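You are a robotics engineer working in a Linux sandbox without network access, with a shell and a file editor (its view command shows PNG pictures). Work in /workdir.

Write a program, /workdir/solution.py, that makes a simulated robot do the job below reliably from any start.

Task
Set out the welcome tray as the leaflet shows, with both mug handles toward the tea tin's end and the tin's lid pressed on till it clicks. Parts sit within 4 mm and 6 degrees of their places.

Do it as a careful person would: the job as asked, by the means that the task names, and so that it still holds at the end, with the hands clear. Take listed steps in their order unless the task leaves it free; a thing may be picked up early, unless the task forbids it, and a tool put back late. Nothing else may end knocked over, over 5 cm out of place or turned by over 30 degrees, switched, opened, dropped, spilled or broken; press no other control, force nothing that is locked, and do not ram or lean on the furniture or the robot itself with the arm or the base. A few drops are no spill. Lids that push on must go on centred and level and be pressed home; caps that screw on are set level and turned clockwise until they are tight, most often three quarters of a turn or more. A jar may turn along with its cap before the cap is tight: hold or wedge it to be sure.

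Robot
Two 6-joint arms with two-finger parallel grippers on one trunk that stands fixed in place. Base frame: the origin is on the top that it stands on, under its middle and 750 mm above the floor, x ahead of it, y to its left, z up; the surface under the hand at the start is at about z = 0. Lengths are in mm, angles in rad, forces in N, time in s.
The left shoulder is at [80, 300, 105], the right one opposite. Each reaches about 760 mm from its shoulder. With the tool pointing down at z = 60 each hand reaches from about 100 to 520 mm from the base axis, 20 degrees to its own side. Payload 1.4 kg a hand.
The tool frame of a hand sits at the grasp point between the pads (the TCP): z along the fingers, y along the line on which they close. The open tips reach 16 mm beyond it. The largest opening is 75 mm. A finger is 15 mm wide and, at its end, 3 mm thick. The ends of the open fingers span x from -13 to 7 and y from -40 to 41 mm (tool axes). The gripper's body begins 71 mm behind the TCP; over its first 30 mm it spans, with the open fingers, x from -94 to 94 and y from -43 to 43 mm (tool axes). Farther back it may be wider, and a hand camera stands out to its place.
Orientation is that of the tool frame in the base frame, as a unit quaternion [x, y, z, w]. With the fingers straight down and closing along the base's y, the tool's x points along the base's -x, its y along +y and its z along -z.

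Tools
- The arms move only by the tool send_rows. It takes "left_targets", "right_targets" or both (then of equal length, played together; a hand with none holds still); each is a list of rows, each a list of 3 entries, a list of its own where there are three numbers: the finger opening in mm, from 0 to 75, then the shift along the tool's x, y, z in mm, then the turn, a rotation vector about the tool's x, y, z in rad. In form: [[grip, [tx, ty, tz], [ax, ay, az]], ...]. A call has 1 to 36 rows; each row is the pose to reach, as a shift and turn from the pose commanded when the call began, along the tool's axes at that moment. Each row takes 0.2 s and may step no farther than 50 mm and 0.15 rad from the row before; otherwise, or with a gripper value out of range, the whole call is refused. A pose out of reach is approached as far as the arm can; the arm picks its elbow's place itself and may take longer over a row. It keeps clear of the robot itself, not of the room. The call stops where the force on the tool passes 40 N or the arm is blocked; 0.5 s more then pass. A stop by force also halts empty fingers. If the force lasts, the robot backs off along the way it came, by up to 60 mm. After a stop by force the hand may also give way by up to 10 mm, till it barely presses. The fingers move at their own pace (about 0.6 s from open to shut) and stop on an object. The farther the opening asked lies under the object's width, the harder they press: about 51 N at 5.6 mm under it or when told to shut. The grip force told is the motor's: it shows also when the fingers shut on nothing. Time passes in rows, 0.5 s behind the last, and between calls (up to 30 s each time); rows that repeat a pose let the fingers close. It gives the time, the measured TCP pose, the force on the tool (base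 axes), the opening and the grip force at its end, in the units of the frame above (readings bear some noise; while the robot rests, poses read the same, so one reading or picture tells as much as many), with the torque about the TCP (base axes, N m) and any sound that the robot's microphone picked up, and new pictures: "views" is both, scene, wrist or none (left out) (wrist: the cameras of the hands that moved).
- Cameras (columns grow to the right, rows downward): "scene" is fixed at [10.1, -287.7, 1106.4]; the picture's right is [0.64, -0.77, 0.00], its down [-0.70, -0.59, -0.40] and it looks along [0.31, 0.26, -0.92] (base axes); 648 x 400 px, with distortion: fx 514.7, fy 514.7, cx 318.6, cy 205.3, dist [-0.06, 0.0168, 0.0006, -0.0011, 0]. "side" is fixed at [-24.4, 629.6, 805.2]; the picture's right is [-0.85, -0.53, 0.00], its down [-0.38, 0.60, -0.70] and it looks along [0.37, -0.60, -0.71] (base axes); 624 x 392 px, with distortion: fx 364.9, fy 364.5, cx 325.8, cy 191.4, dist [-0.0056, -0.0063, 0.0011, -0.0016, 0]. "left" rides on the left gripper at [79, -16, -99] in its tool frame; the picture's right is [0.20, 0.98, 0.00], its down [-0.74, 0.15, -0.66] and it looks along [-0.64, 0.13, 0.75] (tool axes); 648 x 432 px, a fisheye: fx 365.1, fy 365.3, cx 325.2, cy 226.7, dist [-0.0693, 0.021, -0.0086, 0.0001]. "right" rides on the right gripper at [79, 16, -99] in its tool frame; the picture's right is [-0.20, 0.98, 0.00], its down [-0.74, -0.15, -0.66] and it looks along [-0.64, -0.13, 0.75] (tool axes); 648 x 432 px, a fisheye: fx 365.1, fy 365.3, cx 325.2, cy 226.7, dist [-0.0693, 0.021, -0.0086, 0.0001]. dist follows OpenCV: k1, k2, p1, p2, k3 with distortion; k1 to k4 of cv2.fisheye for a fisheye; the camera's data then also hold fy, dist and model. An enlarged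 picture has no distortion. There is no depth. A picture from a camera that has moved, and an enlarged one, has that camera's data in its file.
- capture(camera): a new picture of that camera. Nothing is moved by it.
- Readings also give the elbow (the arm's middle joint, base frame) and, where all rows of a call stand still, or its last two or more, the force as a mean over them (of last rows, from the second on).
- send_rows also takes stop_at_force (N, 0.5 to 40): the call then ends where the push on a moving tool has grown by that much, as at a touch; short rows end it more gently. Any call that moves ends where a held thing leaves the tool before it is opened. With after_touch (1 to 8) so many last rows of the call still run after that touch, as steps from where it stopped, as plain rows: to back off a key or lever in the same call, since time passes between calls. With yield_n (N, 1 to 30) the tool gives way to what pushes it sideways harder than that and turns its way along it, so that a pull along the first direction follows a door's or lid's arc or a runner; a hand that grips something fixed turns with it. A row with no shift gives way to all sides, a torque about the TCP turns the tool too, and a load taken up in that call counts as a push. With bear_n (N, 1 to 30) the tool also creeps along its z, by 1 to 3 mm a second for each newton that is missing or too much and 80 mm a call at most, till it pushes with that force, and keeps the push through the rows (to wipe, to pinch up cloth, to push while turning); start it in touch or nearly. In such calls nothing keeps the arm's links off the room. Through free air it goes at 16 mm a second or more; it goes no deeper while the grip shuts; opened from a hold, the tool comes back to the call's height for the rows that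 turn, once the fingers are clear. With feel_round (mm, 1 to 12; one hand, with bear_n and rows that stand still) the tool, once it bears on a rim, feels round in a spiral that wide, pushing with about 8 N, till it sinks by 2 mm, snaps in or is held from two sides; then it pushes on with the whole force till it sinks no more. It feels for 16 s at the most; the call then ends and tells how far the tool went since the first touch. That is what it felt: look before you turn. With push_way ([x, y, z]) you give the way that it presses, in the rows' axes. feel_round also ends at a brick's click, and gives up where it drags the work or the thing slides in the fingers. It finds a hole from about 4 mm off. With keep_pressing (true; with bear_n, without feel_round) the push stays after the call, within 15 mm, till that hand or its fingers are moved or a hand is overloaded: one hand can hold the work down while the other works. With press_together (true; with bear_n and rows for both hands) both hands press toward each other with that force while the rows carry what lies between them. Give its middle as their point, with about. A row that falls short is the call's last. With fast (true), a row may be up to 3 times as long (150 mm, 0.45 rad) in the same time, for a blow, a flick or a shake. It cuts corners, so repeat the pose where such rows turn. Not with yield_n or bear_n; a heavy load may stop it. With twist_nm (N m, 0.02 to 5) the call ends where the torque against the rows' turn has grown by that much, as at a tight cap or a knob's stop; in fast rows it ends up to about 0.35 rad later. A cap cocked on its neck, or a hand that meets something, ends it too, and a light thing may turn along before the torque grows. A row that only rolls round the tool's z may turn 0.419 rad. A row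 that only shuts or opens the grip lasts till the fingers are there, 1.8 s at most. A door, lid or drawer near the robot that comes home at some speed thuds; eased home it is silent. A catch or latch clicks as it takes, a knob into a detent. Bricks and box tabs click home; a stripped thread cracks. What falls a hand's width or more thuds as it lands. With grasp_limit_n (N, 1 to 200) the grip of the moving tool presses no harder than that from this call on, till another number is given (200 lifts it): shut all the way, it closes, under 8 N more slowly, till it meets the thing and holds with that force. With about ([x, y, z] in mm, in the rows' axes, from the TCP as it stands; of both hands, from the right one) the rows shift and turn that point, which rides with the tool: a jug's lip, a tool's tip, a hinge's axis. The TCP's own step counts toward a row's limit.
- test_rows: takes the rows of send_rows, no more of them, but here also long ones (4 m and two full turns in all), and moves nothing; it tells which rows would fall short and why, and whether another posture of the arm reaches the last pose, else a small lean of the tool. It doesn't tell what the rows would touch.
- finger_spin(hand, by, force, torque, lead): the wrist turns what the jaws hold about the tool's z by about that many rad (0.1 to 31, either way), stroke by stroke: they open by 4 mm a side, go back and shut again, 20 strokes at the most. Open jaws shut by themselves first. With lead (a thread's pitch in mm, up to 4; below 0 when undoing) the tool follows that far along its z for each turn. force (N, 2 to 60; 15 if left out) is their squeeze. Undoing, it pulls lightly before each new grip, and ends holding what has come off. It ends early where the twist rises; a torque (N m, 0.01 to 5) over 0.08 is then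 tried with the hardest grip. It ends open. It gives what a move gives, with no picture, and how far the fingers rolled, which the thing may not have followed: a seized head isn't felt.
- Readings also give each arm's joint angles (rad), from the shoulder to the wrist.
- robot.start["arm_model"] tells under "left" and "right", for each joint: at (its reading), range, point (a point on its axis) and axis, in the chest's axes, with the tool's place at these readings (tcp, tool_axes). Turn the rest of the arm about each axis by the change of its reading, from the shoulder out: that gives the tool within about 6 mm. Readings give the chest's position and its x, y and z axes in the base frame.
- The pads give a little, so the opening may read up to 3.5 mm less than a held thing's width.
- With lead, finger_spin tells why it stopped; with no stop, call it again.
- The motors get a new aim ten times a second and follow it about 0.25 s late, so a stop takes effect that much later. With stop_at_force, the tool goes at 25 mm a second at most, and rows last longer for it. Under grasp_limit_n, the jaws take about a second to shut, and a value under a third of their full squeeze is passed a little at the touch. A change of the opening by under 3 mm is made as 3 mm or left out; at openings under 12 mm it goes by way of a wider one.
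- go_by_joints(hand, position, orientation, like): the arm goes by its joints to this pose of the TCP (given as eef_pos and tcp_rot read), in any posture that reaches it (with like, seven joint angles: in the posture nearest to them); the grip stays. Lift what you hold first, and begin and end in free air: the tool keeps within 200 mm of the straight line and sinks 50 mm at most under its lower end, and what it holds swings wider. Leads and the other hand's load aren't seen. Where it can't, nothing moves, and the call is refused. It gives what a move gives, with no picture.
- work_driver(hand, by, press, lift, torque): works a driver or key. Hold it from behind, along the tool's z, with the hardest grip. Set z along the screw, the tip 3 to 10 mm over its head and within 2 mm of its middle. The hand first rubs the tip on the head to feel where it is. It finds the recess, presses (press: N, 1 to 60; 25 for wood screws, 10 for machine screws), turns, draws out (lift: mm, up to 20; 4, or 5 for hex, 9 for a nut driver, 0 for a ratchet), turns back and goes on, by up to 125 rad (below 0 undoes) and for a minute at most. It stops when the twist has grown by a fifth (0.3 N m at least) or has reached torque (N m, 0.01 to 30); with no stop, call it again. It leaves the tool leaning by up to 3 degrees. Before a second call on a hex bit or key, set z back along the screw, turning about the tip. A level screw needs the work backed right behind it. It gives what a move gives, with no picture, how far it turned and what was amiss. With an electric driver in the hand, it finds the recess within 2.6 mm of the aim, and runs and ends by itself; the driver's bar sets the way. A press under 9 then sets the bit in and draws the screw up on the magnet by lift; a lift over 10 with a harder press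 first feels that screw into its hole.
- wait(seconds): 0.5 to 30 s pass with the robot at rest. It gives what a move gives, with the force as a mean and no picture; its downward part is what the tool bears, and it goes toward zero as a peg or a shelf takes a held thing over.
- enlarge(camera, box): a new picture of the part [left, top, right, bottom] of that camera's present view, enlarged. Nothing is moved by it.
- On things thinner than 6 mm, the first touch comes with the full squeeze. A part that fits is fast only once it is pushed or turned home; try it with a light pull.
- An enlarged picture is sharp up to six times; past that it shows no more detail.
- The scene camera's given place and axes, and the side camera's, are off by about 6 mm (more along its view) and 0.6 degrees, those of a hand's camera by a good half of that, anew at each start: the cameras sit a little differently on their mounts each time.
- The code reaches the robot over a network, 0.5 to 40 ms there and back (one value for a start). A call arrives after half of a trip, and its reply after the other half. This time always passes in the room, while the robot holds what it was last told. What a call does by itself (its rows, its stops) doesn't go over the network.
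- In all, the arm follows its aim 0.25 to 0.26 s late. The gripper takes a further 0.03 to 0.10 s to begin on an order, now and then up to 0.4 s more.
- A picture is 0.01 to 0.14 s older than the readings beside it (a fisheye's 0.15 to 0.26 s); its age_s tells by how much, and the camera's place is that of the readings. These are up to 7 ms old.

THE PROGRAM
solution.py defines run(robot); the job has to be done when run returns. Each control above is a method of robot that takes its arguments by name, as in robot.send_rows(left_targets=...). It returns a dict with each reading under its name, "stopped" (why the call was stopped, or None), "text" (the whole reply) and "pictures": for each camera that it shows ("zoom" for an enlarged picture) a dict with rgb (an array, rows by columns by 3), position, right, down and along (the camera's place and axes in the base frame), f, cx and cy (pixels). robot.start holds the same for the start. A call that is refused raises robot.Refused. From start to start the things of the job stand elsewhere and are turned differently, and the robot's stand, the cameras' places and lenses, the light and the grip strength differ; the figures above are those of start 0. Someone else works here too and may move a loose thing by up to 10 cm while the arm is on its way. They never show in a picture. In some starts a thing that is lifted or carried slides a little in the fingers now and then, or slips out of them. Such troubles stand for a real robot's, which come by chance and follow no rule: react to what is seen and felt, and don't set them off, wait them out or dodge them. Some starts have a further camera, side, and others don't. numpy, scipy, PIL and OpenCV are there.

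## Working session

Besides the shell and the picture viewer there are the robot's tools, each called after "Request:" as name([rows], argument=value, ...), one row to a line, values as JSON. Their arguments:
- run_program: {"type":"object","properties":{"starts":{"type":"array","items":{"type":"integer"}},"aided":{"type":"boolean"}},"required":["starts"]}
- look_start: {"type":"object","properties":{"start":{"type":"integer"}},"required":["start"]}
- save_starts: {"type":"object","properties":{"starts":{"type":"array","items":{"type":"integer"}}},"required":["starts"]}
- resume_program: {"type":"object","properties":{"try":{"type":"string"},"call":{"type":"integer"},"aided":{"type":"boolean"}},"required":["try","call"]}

Start 0 reads:
time_s: 0.0
left_eef_pos: [397.5, 297.1, 115.6]
left_tcp_rot: [0.0, 1.0, -0.002, -0.006]
left_contact_force: [-0.3, -0.7, -0.8]
left_wrist_torque: [0.02, -0.01, -0.01]
left_width: 75.0
left_grip_force: 0.0
left_joint angles: [0.007, 0.44, 0.0, 1.325, 1.389, 1.567, 0.007]
left_elbow: [193.0, 299.1, 343.9]
right_eef_pos: [240.6, -494.7, 122.8]
right_tcp_rot: [0.0, 1.0, -0.004, -0.001]
right_contact_force: [0.1, 0.2, 0.7]
right_wrist_torque: [0.01, 0.02, 0.02]
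right_width: 75.0
right_grip_force: 0.1
right_joint angles: [-0.71, 0.093, 0.0, 1.738, 1.307, 1.578, -0.71]
right_elbow: [93.9, -328.8, 368.1]
chest position: [0.1, 0.1, 105.0]
chest axes: [[1.0, 0.0, 0.0], [0.0, 1.0, 0.0], [0.0, 0.0, 1.0]]
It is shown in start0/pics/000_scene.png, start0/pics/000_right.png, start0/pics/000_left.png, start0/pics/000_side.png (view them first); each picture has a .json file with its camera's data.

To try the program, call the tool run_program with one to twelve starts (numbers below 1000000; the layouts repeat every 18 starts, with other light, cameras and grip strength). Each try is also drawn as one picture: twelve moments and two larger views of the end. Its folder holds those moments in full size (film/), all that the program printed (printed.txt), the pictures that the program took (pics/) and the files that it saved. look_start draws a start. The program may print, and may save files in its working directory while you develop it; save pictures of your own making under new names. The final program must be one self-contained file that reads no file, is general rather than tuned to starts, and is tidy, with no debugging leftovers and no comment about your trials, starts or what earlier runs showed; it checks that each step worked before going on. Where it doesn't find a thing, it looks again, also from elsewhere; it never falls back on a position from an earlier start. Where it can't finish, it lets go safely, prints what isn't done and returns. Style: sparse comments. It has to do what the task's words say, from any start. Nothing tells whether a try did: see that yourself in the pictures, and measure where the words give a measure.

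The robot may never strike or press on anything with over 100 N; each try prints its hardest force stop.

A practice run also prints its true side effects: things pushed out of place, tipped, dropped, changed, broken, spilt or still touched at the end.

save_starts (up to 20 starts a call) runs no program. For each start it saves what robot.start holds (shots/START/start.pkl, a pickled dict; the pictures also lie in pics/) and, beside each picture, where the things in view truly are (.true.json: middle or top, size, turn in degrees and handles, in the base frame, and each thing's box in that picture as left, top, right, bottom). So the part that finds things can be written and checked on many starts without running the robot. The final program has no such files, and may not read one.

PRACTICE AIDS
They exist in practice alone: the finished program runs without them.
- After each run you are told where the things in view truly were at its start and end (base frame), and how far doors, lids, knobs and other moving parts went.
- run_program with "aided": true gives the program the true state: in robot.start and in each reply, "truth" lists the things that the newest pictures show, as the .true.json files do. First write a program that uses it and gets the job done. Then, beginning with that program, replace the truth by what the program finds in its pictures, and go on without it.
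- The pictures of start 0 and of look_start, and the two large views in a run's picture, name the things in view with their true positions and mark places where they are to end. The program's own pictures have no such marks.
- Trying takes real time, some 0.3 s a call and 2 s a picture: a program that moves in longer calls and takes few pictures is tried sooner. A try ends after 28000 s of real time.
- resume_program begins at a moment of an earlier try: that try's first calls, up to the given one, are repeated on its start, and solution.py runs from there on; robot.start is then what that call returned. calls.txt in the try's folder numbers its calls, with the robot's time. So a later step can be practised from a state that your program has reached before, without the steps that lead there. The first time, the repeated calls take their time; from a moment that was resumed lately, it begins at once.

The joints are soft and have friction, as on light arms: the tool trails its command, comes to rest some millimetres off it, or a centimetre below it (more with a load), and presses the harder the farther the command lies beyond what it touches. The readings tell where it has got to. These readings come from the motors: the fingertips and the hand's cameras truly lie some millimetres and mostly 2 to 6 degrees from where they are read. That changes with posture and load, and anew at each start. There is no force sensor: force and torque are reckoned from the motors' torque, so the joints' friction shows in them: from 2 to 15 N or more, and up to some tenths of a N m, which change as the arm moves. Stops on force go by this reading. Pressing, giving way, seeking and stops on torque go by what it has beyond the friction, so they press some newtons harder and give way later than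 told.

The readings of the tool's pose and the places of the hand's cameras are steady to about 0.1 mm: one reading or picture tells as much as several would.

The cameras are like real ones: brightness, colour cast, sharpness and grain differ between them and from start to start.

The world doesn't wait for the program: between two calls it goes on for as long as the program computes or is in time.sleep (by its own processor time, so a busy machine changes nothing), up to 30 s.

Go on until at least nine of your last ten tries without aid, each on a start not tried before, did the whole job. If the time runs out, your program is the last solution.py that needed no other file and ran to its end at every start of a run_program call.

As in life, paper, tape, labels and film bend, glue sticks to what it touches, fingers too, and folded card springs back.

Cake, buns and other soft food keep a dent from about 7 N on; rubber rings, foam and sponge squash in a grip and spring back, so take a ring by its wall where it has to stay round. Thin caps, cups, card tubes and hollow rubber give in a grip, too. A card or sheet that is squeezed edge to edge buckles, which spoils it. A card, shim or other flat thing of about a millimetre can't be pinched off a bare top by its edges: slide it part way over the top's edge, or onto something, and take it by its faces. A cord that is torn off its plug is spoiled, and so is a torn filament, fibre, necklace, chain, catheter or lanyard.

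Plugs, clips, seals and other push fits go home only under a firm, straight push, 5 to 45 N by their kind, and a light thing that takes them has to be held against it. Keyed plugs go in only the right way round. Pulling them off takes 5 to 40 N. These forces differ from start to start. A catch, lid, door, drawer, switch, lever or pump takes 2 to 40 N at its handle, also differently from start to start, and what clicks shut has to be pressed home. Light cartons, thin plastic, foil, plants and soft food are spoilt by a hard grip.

```bash
cd /workdir; ls -laR . | head -60; for f in start0/pics/*.json; do echo $f; cat $f; echo; done; nproc; python3 -V; python3 -c "import cv2, scipy, numpy; print(cv2.__version__, scipy.__version__, numpy.__version__)"
```

```text
.:
total 16
drwxr-xr-x  4 agent agent 4096 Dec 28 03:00 .
drwxr-xr-x 22 root  root  4096 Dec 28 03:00 ..
drwxr-xr-x  2 agent agent 4096 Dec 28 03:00 pics
drwxr-xr-x  3 agent agent 4096 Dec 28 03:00 start0

./pics:
total 8
drwxr-xr-x 2 agent agent 4096 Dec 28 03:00 .
drwxr-xr-x 4 agent agent 4096 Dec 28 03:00 ..

./start0:
total 12
drwxr-xr-x 3 agent agent 4096 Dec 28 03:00 .
drwxr-xr-x 4 agent agent 4096 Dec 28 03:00 ..
drwxr-xr-x 2 agent agent 4096 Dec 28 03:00 pics

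./start0/pics:
total 1404
drwxr-xr-x 2 agent agent   4096 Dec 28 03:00 .
drwxr-xr-x 3 agent agent   4096 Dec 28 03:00 ..
-rw-r--r-- 1 agent agent    270 Jan  1  1970 000_left.json
-rw-r--r-- 1 agent agent 343192 Jan  1  1970 000_left.png
-rw-r--r-- 1 agent agent    273 Jan  1  1970 000_right.json
-rw-r--r-- 1 agent agent 335727 Jan  1  1970 000_right.png
-rw-r--r-- 1 agent agent    273 Jan  1  1970 000_scene.json
-rw-r--r-- 1 agent agent 388088 Jan  1  1970 000_scene.png
-rw-r--r-- 1 agent agent    276 Jan  1  1970 000_side.json
-rw-r--r-- 1 agent agent 342820 Jan  1  1970 000_side.png
start0/pics/000_left.json
{"position": [319.2, 280.4, 216.6], "right": [-0.2023, 0.9793, -0.0015], "down": [0.748, 0.1555, 0.6453], "along": [0.6321, 0.1295, -0.764], "f": 365.1, "cx": 325.2, "cy": 226.7, "fy": 365.3, "dist": [-0.0693, 0.021, -0.0086, 0.0001], "model": "fisheye", "age_s": 0.163}
start0/pics/000_right.json
{"position": [161.3, -477.4, 222.3], "right": [0.203, 0.9791, -0.0096], "down": [0.7408, -0.1472, 0.6554], "along": [0.6403, -0.1401, -0.7553], "f": 365.1, "cx": 325.2, "cy": 226.7, "fy": 365.3, "dist": [-0.0693, 0.021, -0.0086, 0.0001], "model": "fisheye", "age_s": 0.226}
start0/pics/000_scene.json
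{"position": [10.1, -287.7, 1106.4], "right": [0.6412, -0.7674, 0.0], "down": [-0.7031, -0.5875, -0.4007], "along": [0.3075, 0.2569, -0.9162], "f": 514.7, "cx": 318.6, "cy": 205.3, "fy": 514.7, "dist": [-0.06, 0.0168, 0.0006, -0.0011, 0], "model": "radial", "age_s": 0.027}
start0/pics/000_side.json
{"position": [-24.4, 629.6, 805.2], "right": [-0.8482, -0.5296, 0.0], "down": [-0.3766, 0.6032, -0.7031], "along": [0.3724, -0.5964, -0.7111], "f": 364.9, "cx": 325.8, "cy": 191.4, "fy": 364.5, "dist": [-0.0056, -0.0063, 0.0011, -0.0016, 0], "model": "radial", "age_s": 0.049}
2
Python 3.13.15
4.12.0 1.16.1 2.3.5
```

View /workdir/start0/pics/000_scene.png

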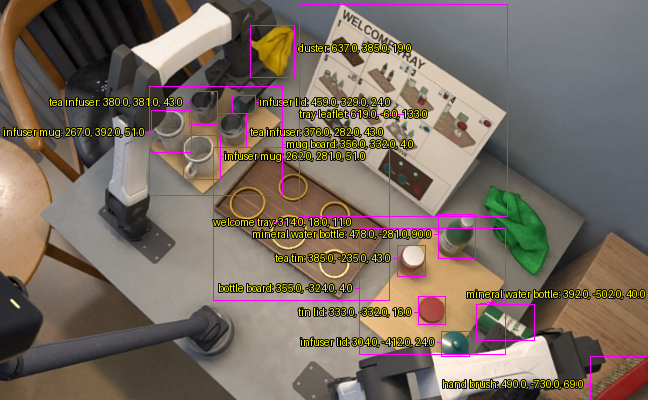

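View /workdir/start0/pics/000_right.png

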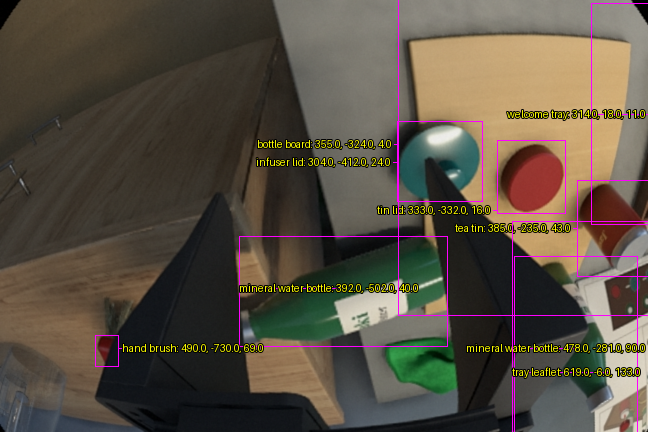

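View /workdir/start0/pics/000_left.png

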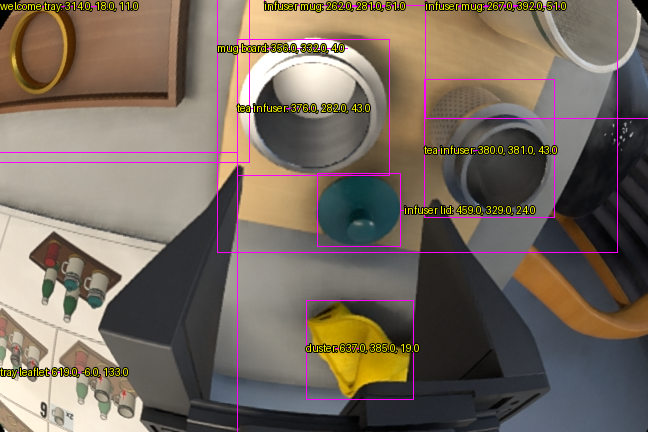

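View /workdir/start0/pics/000_side.png

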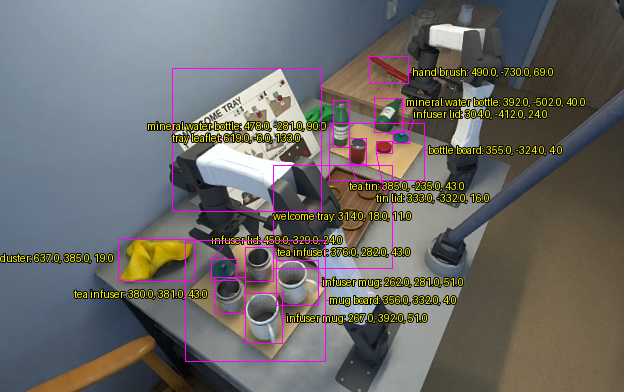

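Request:
save_starts(starts=[0,1,2,3,4,5,6,7,8,9,10,11,12,13,14,15,16,17])

```text
shots/0: start.pkl, pics/000_scene.true.json, pics/000_right.true.json, pics/000_left.true.json, pics/000_side.true.json
shots/1: start.pkl, pics/000_scene.true.json, pics/000_right.true.json, pics/000_left.true.json, pics/000_side.true.json
shots/2: start.pkl, pics/000_scene.true.json, pics/000_right.true.json, pics/000_left.true.json, pics/000_side.true.json
shots/3: start.pkl, pics/000_scene.true.json, pics/000_right.true.json, pics/000_left.true.json, pics/000_side.true.json
shots/4: start.pkl, pics/000_scene.true.json, pics/000_right.true.json, pics/000_left.true.json, pics/000_side.true.json
shots/5: start.pkl, pics/000_scene.true.json, pics/000_right.true.json, pics/000_left.true.json, pics/000_side.true.json
shots/6: start.pkl, pics/000_scene.true.json, pics/000_right.true.json, pics/000_left.true.json, pics/000_side.true.json
shots/7: start.pkl, pics/000_scene.true.json, pics/000_right.true.json, pics/000_left.true.json, pics/000_side.true.json
shots/8: start.pkl, pics/000_scene.true.json, pics/000_right.true.json, pics/000_left.true.json, pics/000_side.true.json
shots/9: start.pkl, pics/000_scene.true.json, pics/000_right.true.json, pics/000_left.true.json, pics/000_side.true.json
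shots/10: start.pkl, pics/000_scene.true.json, pics/000_right.true.json, pics/000_left.true.json, pics/000_side.true.json
shots/11: start.pkl, pics/000_scene.true.json, pics/000_right.true.json, pics/000_left.true.json, pics/000_side.true.json
shots/12: start.pkl, pics/000_scene.true.json, pics/000_right.true.json, pics/000_left.true.json, pics/000_side.true.json
shots/13: start.pkl, pics/000_scene.true.json, pics/000_right.true.json, pics/000_left.true.json, pics/000_side.true.json
shots/14: start.pkl, pics/000_scene.true.json, pics/000_right.true.json, pics/000_left.true.json, pics/000_side.true.json
shots/15: start.pkl, pics/000_scene.true.json, pics/000_right.true.json, pics/000_left.true.json, pics/000_side.true.json
shots/16: start.pkl, pics/000_scene.true.json, pics/000_right.true.json, pics/000_left.true.json, pics/000_side.true.json
shots/17: start.pkl, pics/000_scene.true.json, pics/000_right.true.json, pics/000_left.true.json, pics/000_side.true.json
```

```bash
cd /workdir; ls -R shots/0; for f in shots/0/pics/*.true.json; do echo $f; cat $f; echo; done; python3 -c "
import pickle, pprint
s=pickle.load(open('shots/0/start.pkl','rb'))
for k,v in s.items():
    if k=='pictures':
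        for c,p in v.items(): print(c,{a:(b if a!='rgb' else b.shape) for a,b in p.items()})
    else: print(k, pprint.pformat(v,width=200))
"
```

```text
shots/0:
pics
start.pkl

shots/0/pics:
000_left.json
000_left.png
000_left.true.json
000_right.json
000_right.png
000_right.true.json
000_scene.json
000_scene.png
000_scene.true.json
000_side.json
000_side.png
000_side.true.json
shots/0/pics/000_left.true.json
{"time_s": 0.0, "things": [{"name": "welcome tray", "centre": [314.0, 18.0, 11.0], "size": [356.0, 196.0, 22.0], "yaw": -87.0, "tilt": 0, "foot_top_z": [0.0, 22.0], "box": [-55, -152, 249, 162]}, {"name": "infuser mug", "centre": [262.0, 281.0, 51.0], "size": [98.0, 68.0, 85.0], "yaw": -167.0, "tilt": 0, "foot_top_z": [8.0, 93.0], "handles": [[220.0, 272.0, 63.0]], "box": [264, -156, 520, 5]}, {"name": "tea infuser", "centre": [376.0, 282.0, 43.0], "size": [66.0, 64.0, 69.0], "yaw": 88.0, "tilt": 0, "foot_top_z": [8.0, 77.0], "box": [237, 39, 389, 175]}, {"name": "infuser lid", "centre": [304.0, -412.0, 24.0], "size": [58.0, 58.0, 31.0], "yaw": 7.0, "tilt": 0, "foot_top_z": [8.0, 39.0]}, {"name": "mineral water bottle", "centre": [478.0, -281.0, 90.0], "size": [54.0, 54.0, 164.0], "yaw": -142.0, "tilt": 0, "foot_top_z": [8.0, 172.0]}, {"name": "infuser mug", "centre": [267.0, 392.0, 51.0], "size": [98.0, 68.0, 85.0], "yaw": 148.0, "tilt": 0, "foot_top_z": [8.0, 93.0], "handles": [[230.0, 415.0, 63.0]], "box": [425, -131, 695, 118]}, {"name": "tea infuser", "centre": [380.0, 381.0, 43.0], "size": [66.0, 64.0, 69.0], "yaw": 88.0, "tilt": 0, "foot_top_z": [8.0, 77.0], "box": [424, 79, 554, 217]}, {"name": "infuser lid", "centre": [459.0, 329.0, 24.0], "size": [58.0, 58.0, 31.0], "yaw": 88.0, "tilt": 0, "foot_top_z": [8.0, 39.0], "box": [317, 173, 400, 246]}, {"name":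 "mineral water bottle", "centre": [392.0, -502.0, 40.0], "size": [54.0, 54.0, 164.0], "yaw": 170.0, "tilt": 80, "foot_top_z": [-12.0, 92.0]}, {"name": "tea tin", "centre": [385.0, -235.0, 43.0], "size": [52.0, 52.0, 70.0], "yaw": 44.0, "tilt": 0, "foot_top_z": [8.0, 78.0]}, {"name": "tin lid", "centre": [333.0, -332.0, 16.0], "size": [55.0, 55.0, 15.0], "yaw": -16.0, "tilt": 0, "foot_top_z": [8.0, 23.0]}, {"name": "mug board", "centre": [356.0, 332.0, 4.0], "size": [200.0, 270.0, 8.0], "yaw": -92.0, "tilt": 0, "foot_top_z": [0.0, 8.0], "box": [217, -153, 617, 252]}, {"name": "bottle board", "centre": [355.0, -324.0, 4.0], "size": [200.0, 270.0, 8.0], "yaw": -90.0, "tilt": 0, "foot_top_z": [0.0, 8.0]}, {"name": "duster", "centre": [637.0, 385.0, 19.0], "corners": [[559.0, 372.0, 35.0], [577.0, 316.0, 20.0], [723.0, 414.0, 9.0], [668.0, 484.0, 2.0]], "top_z": 55.0, "own_corners": [[595.0, 387.0, 2.0], [580.0, 319.0, 18.0], [577.0, 316.0, 20.0], [668.0, 484.0, 2.0]], "lies_open": 0.25, "box": [306, 300, 413, 399]}, {"name": "hand brush", "centre": [490.0, -730.0, 69.0], "size": [284.0, 36.0, 78.0], "yaw": 160.0, "tilt": 0, "foot_top_z": [30.0, 108.0], "handles": [[569.0, -759.0, 93.0]]}, {"name": "tray leaflet", "centre": [619.0, -6.0, 133.0], "size": [420.0, 193.0, 265.0], "yaw": -92.0, "tilt": 0, "foot_top_z": [0.0, 265.0], "box": [-58, 152, 237, 590]}]}
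shots/0/pics/000_right.true.json
{"time_s": 0.0, "things": [{"name": "welcome tray", "centre": [314.0, 18.0, 11.0], "size": [356.0, 196.0, 22.0], "yaw": -87.0, "tilt": 0, "foot_top_z": [0.0, 22.0], "box": [591, 3, 709, 224]}, {"name": "infuser mug", "centre": [262.0, 281.0, 51.0], "size": [98.0, 68.0, 85.0], "yaw": -167.0, "tilt": 0, "foot_top_z": [8.0, 93.0], "handles": [[220.0, 272.0, 63.0]]}, {"name": "tea infuser", "centre": [376.0, 282.0, 43.0], "size": [66.0, 64.0, 69.0], "yaw": 88.0, "tilt": 0, "foot_top_z": [8.0, 77.0]}, {"name": "infuser lid", "centre": [304.0, -412.0, 24.0], "size": [58.0, 58.0, 31.0], "yaw": 7.0, "tilt": 0, "foot_top_z": [8.0, 39.0], "box": [397, 121, 482, 201]}, {"name": "mineral water bottle", "centre": [478.0, -281.0, 90.0], "size": [54.0, 54.0, 164.0], "yaw": -142.0, "tilt": 0, "foot_top_z": [8.0, 172.0], "box": [514, 256, 637, 438]}, {"name": "infuser mug", "centre": [267.0, 392.0, 51.0], "size": [98.0, 68.0, 85.0], "yaw": 148.0, "tilt": 0, "foot_top_z": [8.0, 93.0], "handles": [[230.0, 415.0, 63.0]]}, {"name": "tea infuser", "centre": [380.0, 381.0, 43.0], "size": [66.0, 64.0, 69.0], "yaw": 88.0, "tilt": 0, "foot_top_z": [8.0, 77.0]}, {"name": "infuser lid", "centre": [459.0, 329.0, 24.0], "size": [58.0, 58.0, 31.0], "yaw": 88.0, "tilt": 0, "foot_top_z": [8.0, 39.0]}, {"name": "mineral water bottle", "centre": [392.0, -502.0, 40.0], "size": [54.0, 54.0, 164.0], "yaw": 170.0, "tilt": 80, "foot_top_z": [-12.0, 92.0], "box": [239, 236, 447, 346]}, {"name": "tea tin", "centre": [385.0, -235.0, 43.0], "size": [52.0, 52.0, 70.0], "yaw": 44.0, "tilt": 0, "foot_top_z": [8.0, 78.0], "box": [577, 180, 649, 276]}, {"name": "tin lid", "centre": [333.0, -332.0, 16.0], "size": [55.0, 55.0, 15.0], "yaw": -16.0, "tilt": 0, "foot_top_z": [8.0, 23.0], "box":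 [497, 140, 565, 213]}, {"name": "mug board", "centre": [356.0, 332.0, 4.0], "size": [200.0, 270.0, 8.0], "yaw": -92.0, "tilt": 0, "foot_top_z": [0.0, 8.0]}, {"name": "bottle board", "centre": [355.0, -324.0, 4.0], "size": [200.0, 270.0, 8.0], "yaw": -90.0, "tilt": 0, "foot_top_z": [0.0, 8.0], "box": [398, -24, 657, 315]}, {"name": "duster", "centre": [637.0, 385.0, 19.0], "corners": [[559.0, 372.0, 35.0], [577.0, 316.0, 20.0], [723.0, 414.0, 9.0], [668.0, 484.0, 2.0]], "top_z": 55.0, "own_corners": [[595.0, 387.0, 2.0], [580.0, 319.0, 18.0], [577.0, 316.0, 20.0], [668.0, 484.0, 2.0]], "lies_open": 0.25}, {"name": "hand brush", "centre": [490.0, -730.0, 69.0], "size": [284.0, 36.0, 78.0], "yaw": 160.0, "tilt": 0, "foot_top_z": [30.0, 108.0], "handles": [[569.0, -759.0, 93.0]], "box": [95, 335, 118, 366]}, {"name": "tray leaflet", "centre": [619.0, -6.0, 133.0], "size": [420.0, 193.0, 265.0], "yaw": -92.0, "tilt": 0, "foot_top_z": [0.0, 265.0], "box": [512, 221, 709, 521]}]}
shots/0/pics/000_scene.true.json
{"time_s": 0.0, "things": [{"name": "welcome tray", "centre": [314.0, 18.0, 11.0], "size": [356.0, 196.0, 22.0], "yaw": -87.0, "tilt": 0, "foot_top_z": [0.0, 22.0], "box": [213, 147, 389, 300]}, {"name": "infuser mug", "centre": [262.0, 281.0, 51.0], "size": [98.0, 68.0, 85.0], "yaw": -167.0, "tilt": 0, "foot_top_z": [8.0, 93.0], "handles": [[220.0, 272.0, 63.0]], "box": [183, 135, 220, 179]}, {"name": "tea infuser", "centre": [376.0, 282.0, 43.0], "size": [66.0, 64.0, 69.0], "yaw": 88.0, "tilt": 0, "foot_top_z": [8.0, 77.0], "box": [217, 113, 246, 147]}, {"name": "infuser lid", "centre": [304.0, -412.0, 24.0], "size": [58.0, 58.0, 31.0], "yaw": 7.0, "tilt": 0, "foot_top_z": [8.0, 39.0], "box": [441, 331, 469, 356]}, {"name": "mineral water bottle", "centre": [478.0, -281.0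, 90.0], "size": [54.0, 54.0, 164.0], "yaw": -142.0, "tilt": 0, "foot_top_z": [8.0, 172.0], "box": [438, 214, 475, 258]}, {"name": "infuser mug", "centre": [267.0, 392.0, 51.0], "size": [98.0, 68.0, 85.0], "yaw": 148.0, "tilt": 0, "foot_top_z": [8.0, 93.0], "handles": [[230.0, 415.0, 63.0]], "box": [151, 110, 191, 152]}, {"name": "tea infuser", "centre": [380.0, 381.0, 43.0], "size": [66.0, 64.0, 69.0], "yaw": 88.0, "tilt": 0, "foot_top_z": [8.0, 77.0], "box": [189, 91, 217, 124]}, {"name": "infuser lid", "centre": [459.0, 329.0, 24.0], "size": [58.0, 58.0, 31.0], "yaw": 88.0, "tilt": 0, "foot_top_z": [8.0, 39.0], "box": [232, 95, 255, 113]}, {"name": "mineral water bottle", "centre": [392.0, -502.0, 40.0], "size": [54.0, 54.0, 164.0], "yaw": 170.0, "tilt": 80, "foot_top_z": [-12.0, 92.0], "box": [476, 304, 534, 340]}, {"name": "tea tin", "centre": [385.0, -235.0, 43.0], "size": [52.0, 52.0, 70.0], "yaw": 44.0, "tilt": 0, "foot_top_z": [8.0, 78.0], "box": [397, 245, 425, 276]}, {"name": "tin lid", "centre": [333.0, -332.0, 16.0], "size": [55.0, 55.0, 15.0], "yaw": -16.0, "tilt": 0, "foot_top_z": [8.0, 23.0], "box": [418, 296, 445, 324]}, {"name": "mug board", "centre": [356.0, 332.0, 4.0], "size": [200.0, 270.0, 8.0], "yaw": -92.0, "tilt": 0, "foot_top_z": [0.0, 8.0], "box": [149, 86, 282, 195]}, {"name": "bottle board", "centre": [355.0, -324.0, 4.0], "size": [200.0, 270.0, 8.0], "yaw": -90.0, "tilt": 0, "foot_top_z": [0.0, 8.0], "box": [359, 228, 505, 354]}, {"name": "duster", "centre": [637.0, 385.0, 19.0], "corners": [[559.0, 372.0, 35.0], [577.0, 316.0, 20.0], [723.0, 414.0, 9.0], [668.0, 484.0, 2.0]], "top_z": 55.0, "own_corners": [[595.0, 387.0, 2.0], [580.0, 319.0, 18.0], [577.0, 316.0, 20.0], [668.0, 484.0, 2.0]], "lies_open": 0.25, "box": [250, 25, 294, 77]}, {"name":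 "hand brush", "centre": [490.0, -730.0, 69.0], "size": [284.0, 36.0, 78.0], "yaw": 160.0, "tilt": 0, "foot_top_z": [30.0, 108.0], "handles": [[569.0, -759.0, 93.0]], "box": [590, 356, 656, 414]}, {"name": "tray leaflet", "centre": [619.0, -6.0, 133.0], "size": [420.0, 193.0, 265.0], "yaw": -92.0, "tilt": 0, "foot_top_z": [0.0, 265.0], "box": [299, 4, 507, 216]}]}
shots/0/pics/000_side.true.json
{"time_s": 0.0, "things": [{"name": "welcome tray", "centre": [314.0, 18.0, 11.0], "size": [356.0, 196.0, 22.0], "yaw": -87.0, "tilt": 0, "foot_top_z": [0.0, 22.0], "box": [273, 165, 392, 268]}, {"name": "infuser mug", "centre": [262.0, 281.0, 51.0], "size": [98.0, 68.0, 85.0], "yaw": -167.0, "tilt": 0, "foot_top_z": [8.0, 93.0], "handles": [[220.0, 272.0, 63.0]], "box": [276, 260, 318, 305]}, {"name": "tea infuser", "centre": [376.0, 282.0, 43.0], "size": [66.0, 64.0, 69.0], "yaw": 88.0, "tilt": 0, "foot_top_z": [8.0, 77.0], "box": [245, 247, 273, 281]}, {"name": "infuser lid", "centre": [304.0, -412.0, 24.0], "size": [58.0, 58.0, 31.0], "yaw": 7.0, "tilt": 0, "foot_top_z": [8.0, 39.0], "box": [393, 131, 409, 143]}, {"name": "mineral water bottle", "centre": [478.0, -281.0, 90.0], "size": [54.0, 54.0, 164.0], "yaw": -142.0, "tilt": 0, "foot_top_z": [8.0, 172.0], "box": [333, 100, 349, 147]}, {"name": "infuser mug", "centre": [267.0, 392.0, 51.0], "size": [98.0, 68.0, 85.0], "yaw": 148.0, "tilt": 0, "foot_top_z": [8.0, 93.0], "handles": [[230.0, 415.0, 63.0]], "box": [245, 293, 282, 343]}, {"name": "tea infuser", "centre": [380.0, 381.0, 43.0], "size": [66.0, 64.0, 69.0], "yaw": 88.0, "tilt": 0, "foot_top_z": [8.0, 77.0], "box": [214, 277, 245, 313]}, {"name": "infuser lid", "centre": [459.0, 329.0, 24.0], "size": [58.0, 58.0, 31.0], "yaw": 88.0, "tilt": 0, "foot_top_z": [8.0, 39.0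], "box": [211, 259, 236, 280]}, {"name": "mineral water bottle", "centre": [392.0, -502.0, 40.0], "size": [54.0, 54.0, 164.0], "yaw": 170.0, "tilt": 80, "foot_top_z": [-12.0, 92.0], "box": [374, 98, 402, 132]}, {"name": "tea tin", "centre": [385.0, -235.0, 43.0], "size": [52.0, 52.0, 70.0], "yaw": 44.0, "tilt": 0, "foot_top_z": [8.0, 78.0], "box": [349, 138, 366, 164]}, {"name": "tin lid", "centre": [333.0, -332.0, 16.0], "size": [55.0, 55.0, 15.0], "yaw": -16.0, "tilt": 0, "foot_top_z": [8.0, 23.0], "box": [376, 141, 392, 153]}, {"name": "mug board", "centre": [356.0, 332.0, 4.0], "size": [200.0, 270.0, 8.0], "yaw": -92.0, "tilt": 0, "foot_top_z": [0.0, 8.0], "box": [185, 240, 325, 361]}, {"name": "bottle board", "centre": [355.0, -324.0, 4.0], "size": [200.0, 270.0, 8.0], "yaw": -90.0, "tilt": 0, "foot_top_z": [0.0, 8.0], "box": [329, 123, 424, 180]}, {"name": "duster", "centre": [637.0, 385.0, 19.0], "corners": [[559.0, 372.0, 35.0], [577.0, 316.0, 20.0], [723.0, 414.0, 9.0], [668.0, 484.0, 2.0]], "top_z": 55.0, "own_corners": [[595.0, 387.0, 2.0], [580.0, 319.0, 18.0], [577.0, 316.0, 20.0], [668.0, 484.0, 2.0]], "lies_open": 0.25, "box": [118, 239, 194, 281]}, {"name": "hand brush", "centre": [490.0, -730.0, 69.0], "size": [284.0, 36.0, 78.0], "yaw": 160.0, "tilt": 0, "foot_top_z": [30.0, 108.0], "handles": [[569.0, -759.0, 93.0]], "box": [369, 56, 408, 83]}, {"name": "tray leaflet", "centre": [619.0, -6.0, 133.0], "size": [420.0, 193.0, 265.0], "yaw": -92.0, "tilt": 0, "foot_top_z": [0.0, 265.0], "box": [172, 68, 321, 211]}]}
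stopped None
text ('time_s: 0.0\n'
 'left_eef_pos: [397.5, 297.1, 115.6]\n'
 'left_tcp_rot: [0.0, 1.0, -0.002, -0.006]\n'
 'left_contact_force: [-0.3, -0.7, -0.8]\n'
 'left_wrist_torque: [0.02, -0.01, -0.01]\n'
 'left_width: 75.0\n'
 'left_grip_force: 0.0\n'
 'left_joint angles: [0.007, 0.44, 0.0, 1.325, 1.389, 1.567, 0.007]\n'
 'left_elbow: [193.0, 299.1, 343.9]\n'
 'right_eef_pos: [240.6, -494.7, 122.8]\n'
 'right_tcp_rot: [0.0, 1.0, -0.004, -0.001]\n'
 'right_contact_force: [0.1, 0.2, 0.7]\n'
 'right_wrist_torque: [0.01, 0.02, 0.02]\n'
 'right_width: 75.0\n'
 'right_grip_force: 0.1\n'
 'right_joint angles: [-0.71, 0.093, 0.0, 1.738, 1.307, 1.578, -0.71]\n'
 'right_elbow: [93.9, -328.8, 368.1]\n'
 'chest position: [0.1, 0.1, 105.0]\n'
 'chest axes: [[1.0, 0.0, 0.0], [0.0, 1.0, 0.0], [0.0, 0.0, 1.0]]')
time_s 0.0
left_eef_pos [397.5, 297.1, 115.6]
left_tcp_rot [0.0, 1.0, -0.002, -0.006]
left_contact_force [-0.3, -0.7, -0.8]
left_wrist_torque [0.02, -0.01, -0.01]
left_width 75.0
left_grip_force 0.0
left_joint angles [0.007, 0.44, 0.0, 1.325, 1.389, 1.567, 0.007]
left_elbow [193.0, 299.1, 343.9]
right_eef_pos [240.6, -494.7, 122.8]
right_tcp_rot [0.0, 1.0, -0.004, -0.001]
right_contact_force [0.1, 0.2, 0.7]
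right_wrist_torque [0.01, 0.02, 0.02]
right_width 75.0
right_grip_force 0.1
right_joint angles [-0.71, 0.093, 0.0, 1.738, 1.307, 1.578, -0.71]
right_elbow [93.9, -328.8, 368.1]
chest position [0.1, 0.1, 105.0]
chest axes [[1.0, 0.0, 0.0], [0.0, 1.0, 0.0], [0.0, 0.0, 1.0]]
scene {'position': array([  10.1, -287.7, 1106.4]), 'right': array([ 0.6412, -0.7674,  0.    ]), 'down': array([-0.7031, -0.5875, -0.4007]), 'along': array([ 0.3075,  0.2569, -0.9162]), 'f': 514.7, 'cx': 318.6, 'cy': 205.3, 'fy': 514.7, 'dist': array([-0.06  ,  0.0168,  0.0006, -0.0011,  0.    ]), 'model': 'radial', 'age_s': 0.027, 'rgb': (400, 648, 3)}
right {'position': array([ 161.3, -477.4,  222.3]), 'right': array([ 0.203 ,  0.9791, -0.0096]), 'down': array([ 0.7408, -0.1472,  0.6554]), 'along': array([ 0.6403, -0.1401, -0.7553]), 'f': 365.1, 'cx': 325.2, 'cy': 226.7, 'fy': 365.3, 'dist': array([-0.0693,  0.021 , -0.0086,  0.0001]), 'model': 'fisheye', 'age_s': 0.226, 'rgb': (432, 648, 3)}
left {'position': array([319.2, 280.4, 216.6]), 'right': array([-0.2023,  0.9793, -0.0015]), 'down': array([0.748 , 0.1555, 0.6453]), 'along': array([ 0.6321,  0.1295, -0.764 ]), 'f': 365.1, 'cx': 325.2, 'cy': 226.7, 'fy': 365.3, 'dist': array([-0.0693,  0.021 , -0.0086,  0.0001]), 'model': 'fisheye', 'age_s': 0.163, 'rgb': (432, 648, 3)}
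side {'position': array([-24.4, 629.6, 805.2]), 'right': array([-0.8482, -0.5296,  0.    ]), 'down': array([-0.3766,  0.6032, -0.7031]), 'along': array([ 0.3724, -0.5964, -0.7111]), 'f': 364.9, 'cx': 325.8, 'cy': 191.4, 'fy': 364.5, 'dist': array([-0.0056, -0.0063,  0.0011, -0.0016,  0.    ]), 'model': 'radial', 'age_s': 0.049, 'rgb': (392, 624, 3)}
arm_model {'left': {'at': [0.00681, 0.44052, 0.0, 1.32418, 1.38998, 1.56678, 0.00628],
          'axis': [[0.0, 0.0, -1.0], [0.0067, 1.0, 0.0], [0.0, 0.0, 0.0], [0.0067, 1.0, 0.0], [0.0067, 1.0, 0.0], [0.9999, -0.0067, -0.013], [0.013, 0.004, 0.9999]],
          'point': [[60.0, 300.0, -40.9], [80.0, 299.8, 0.0], [80.0, 299.8, 0.0], [192.6, 299.1, 238.8], [444.5, 297.4, 250.5], [483.1, 297.2, 176.0], [443.1, 297.3, 141.2]],
          'range': [[-2.58309, 3.01942], [-1.53589, 2.05949], [0.0, 0.0], [0.03491, 3.05433], [-1.53589, 1.53589], [0.03491, 3.10669], [-2.05949, 2.05949]],
          'slides': [False, False, False, False, False, False, False],
          'tcp': [397.4, 296.8, 10.8],
          'tool_axes': [[-0.9999, 0.0004, 0.013], [0.0003, 1.0, -0.004], [-0.013, -0.004, -0.9999]]},
 'right': {'at': [-0.71017, 0.0918, 0.0, 1.73887, 1.30725, 1.57848, -0.71],
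           'axis': [[0.0, 0.0, 1.0], [0.652, 0.7582, 0.0], [0.0, 0.0, 0.0], [0.652, 0.7582, 0.0], [0.652, 0.7582, 0.0], [-0.7582, 0.652, -0.0038], [-0.0021, -0.0083, -1.0]],
           'point': [[60.0, -300.0, -40.9], [75.2, -313.0, 0.0], [75.2, -313.0, 0.0], [93.5, -328.8, 262.9], [284.7, -493.2, 258.0], [314.9, -519.2, 184.1], [284.8, -493.7, 148.7]],
           'range': [[-2.58309, 3.01942], [-1.53589, 2.05949], [0.0, 0.0], [0.03491, 3.05433], [-1.53589, 1.53589], [0.03491, 3.10669], [-2.05949, 2.05949]],
           'slides': [False, False, False, False, False, False, False],
           'tcp': [240.6, -494.8, 17.8],
           'tool_axes': [[-1.0, 0.0003, 0.0021], [0.0003, 1.0, -0.0083], [-0.0021, -0.0083, -1.0]]}}
```

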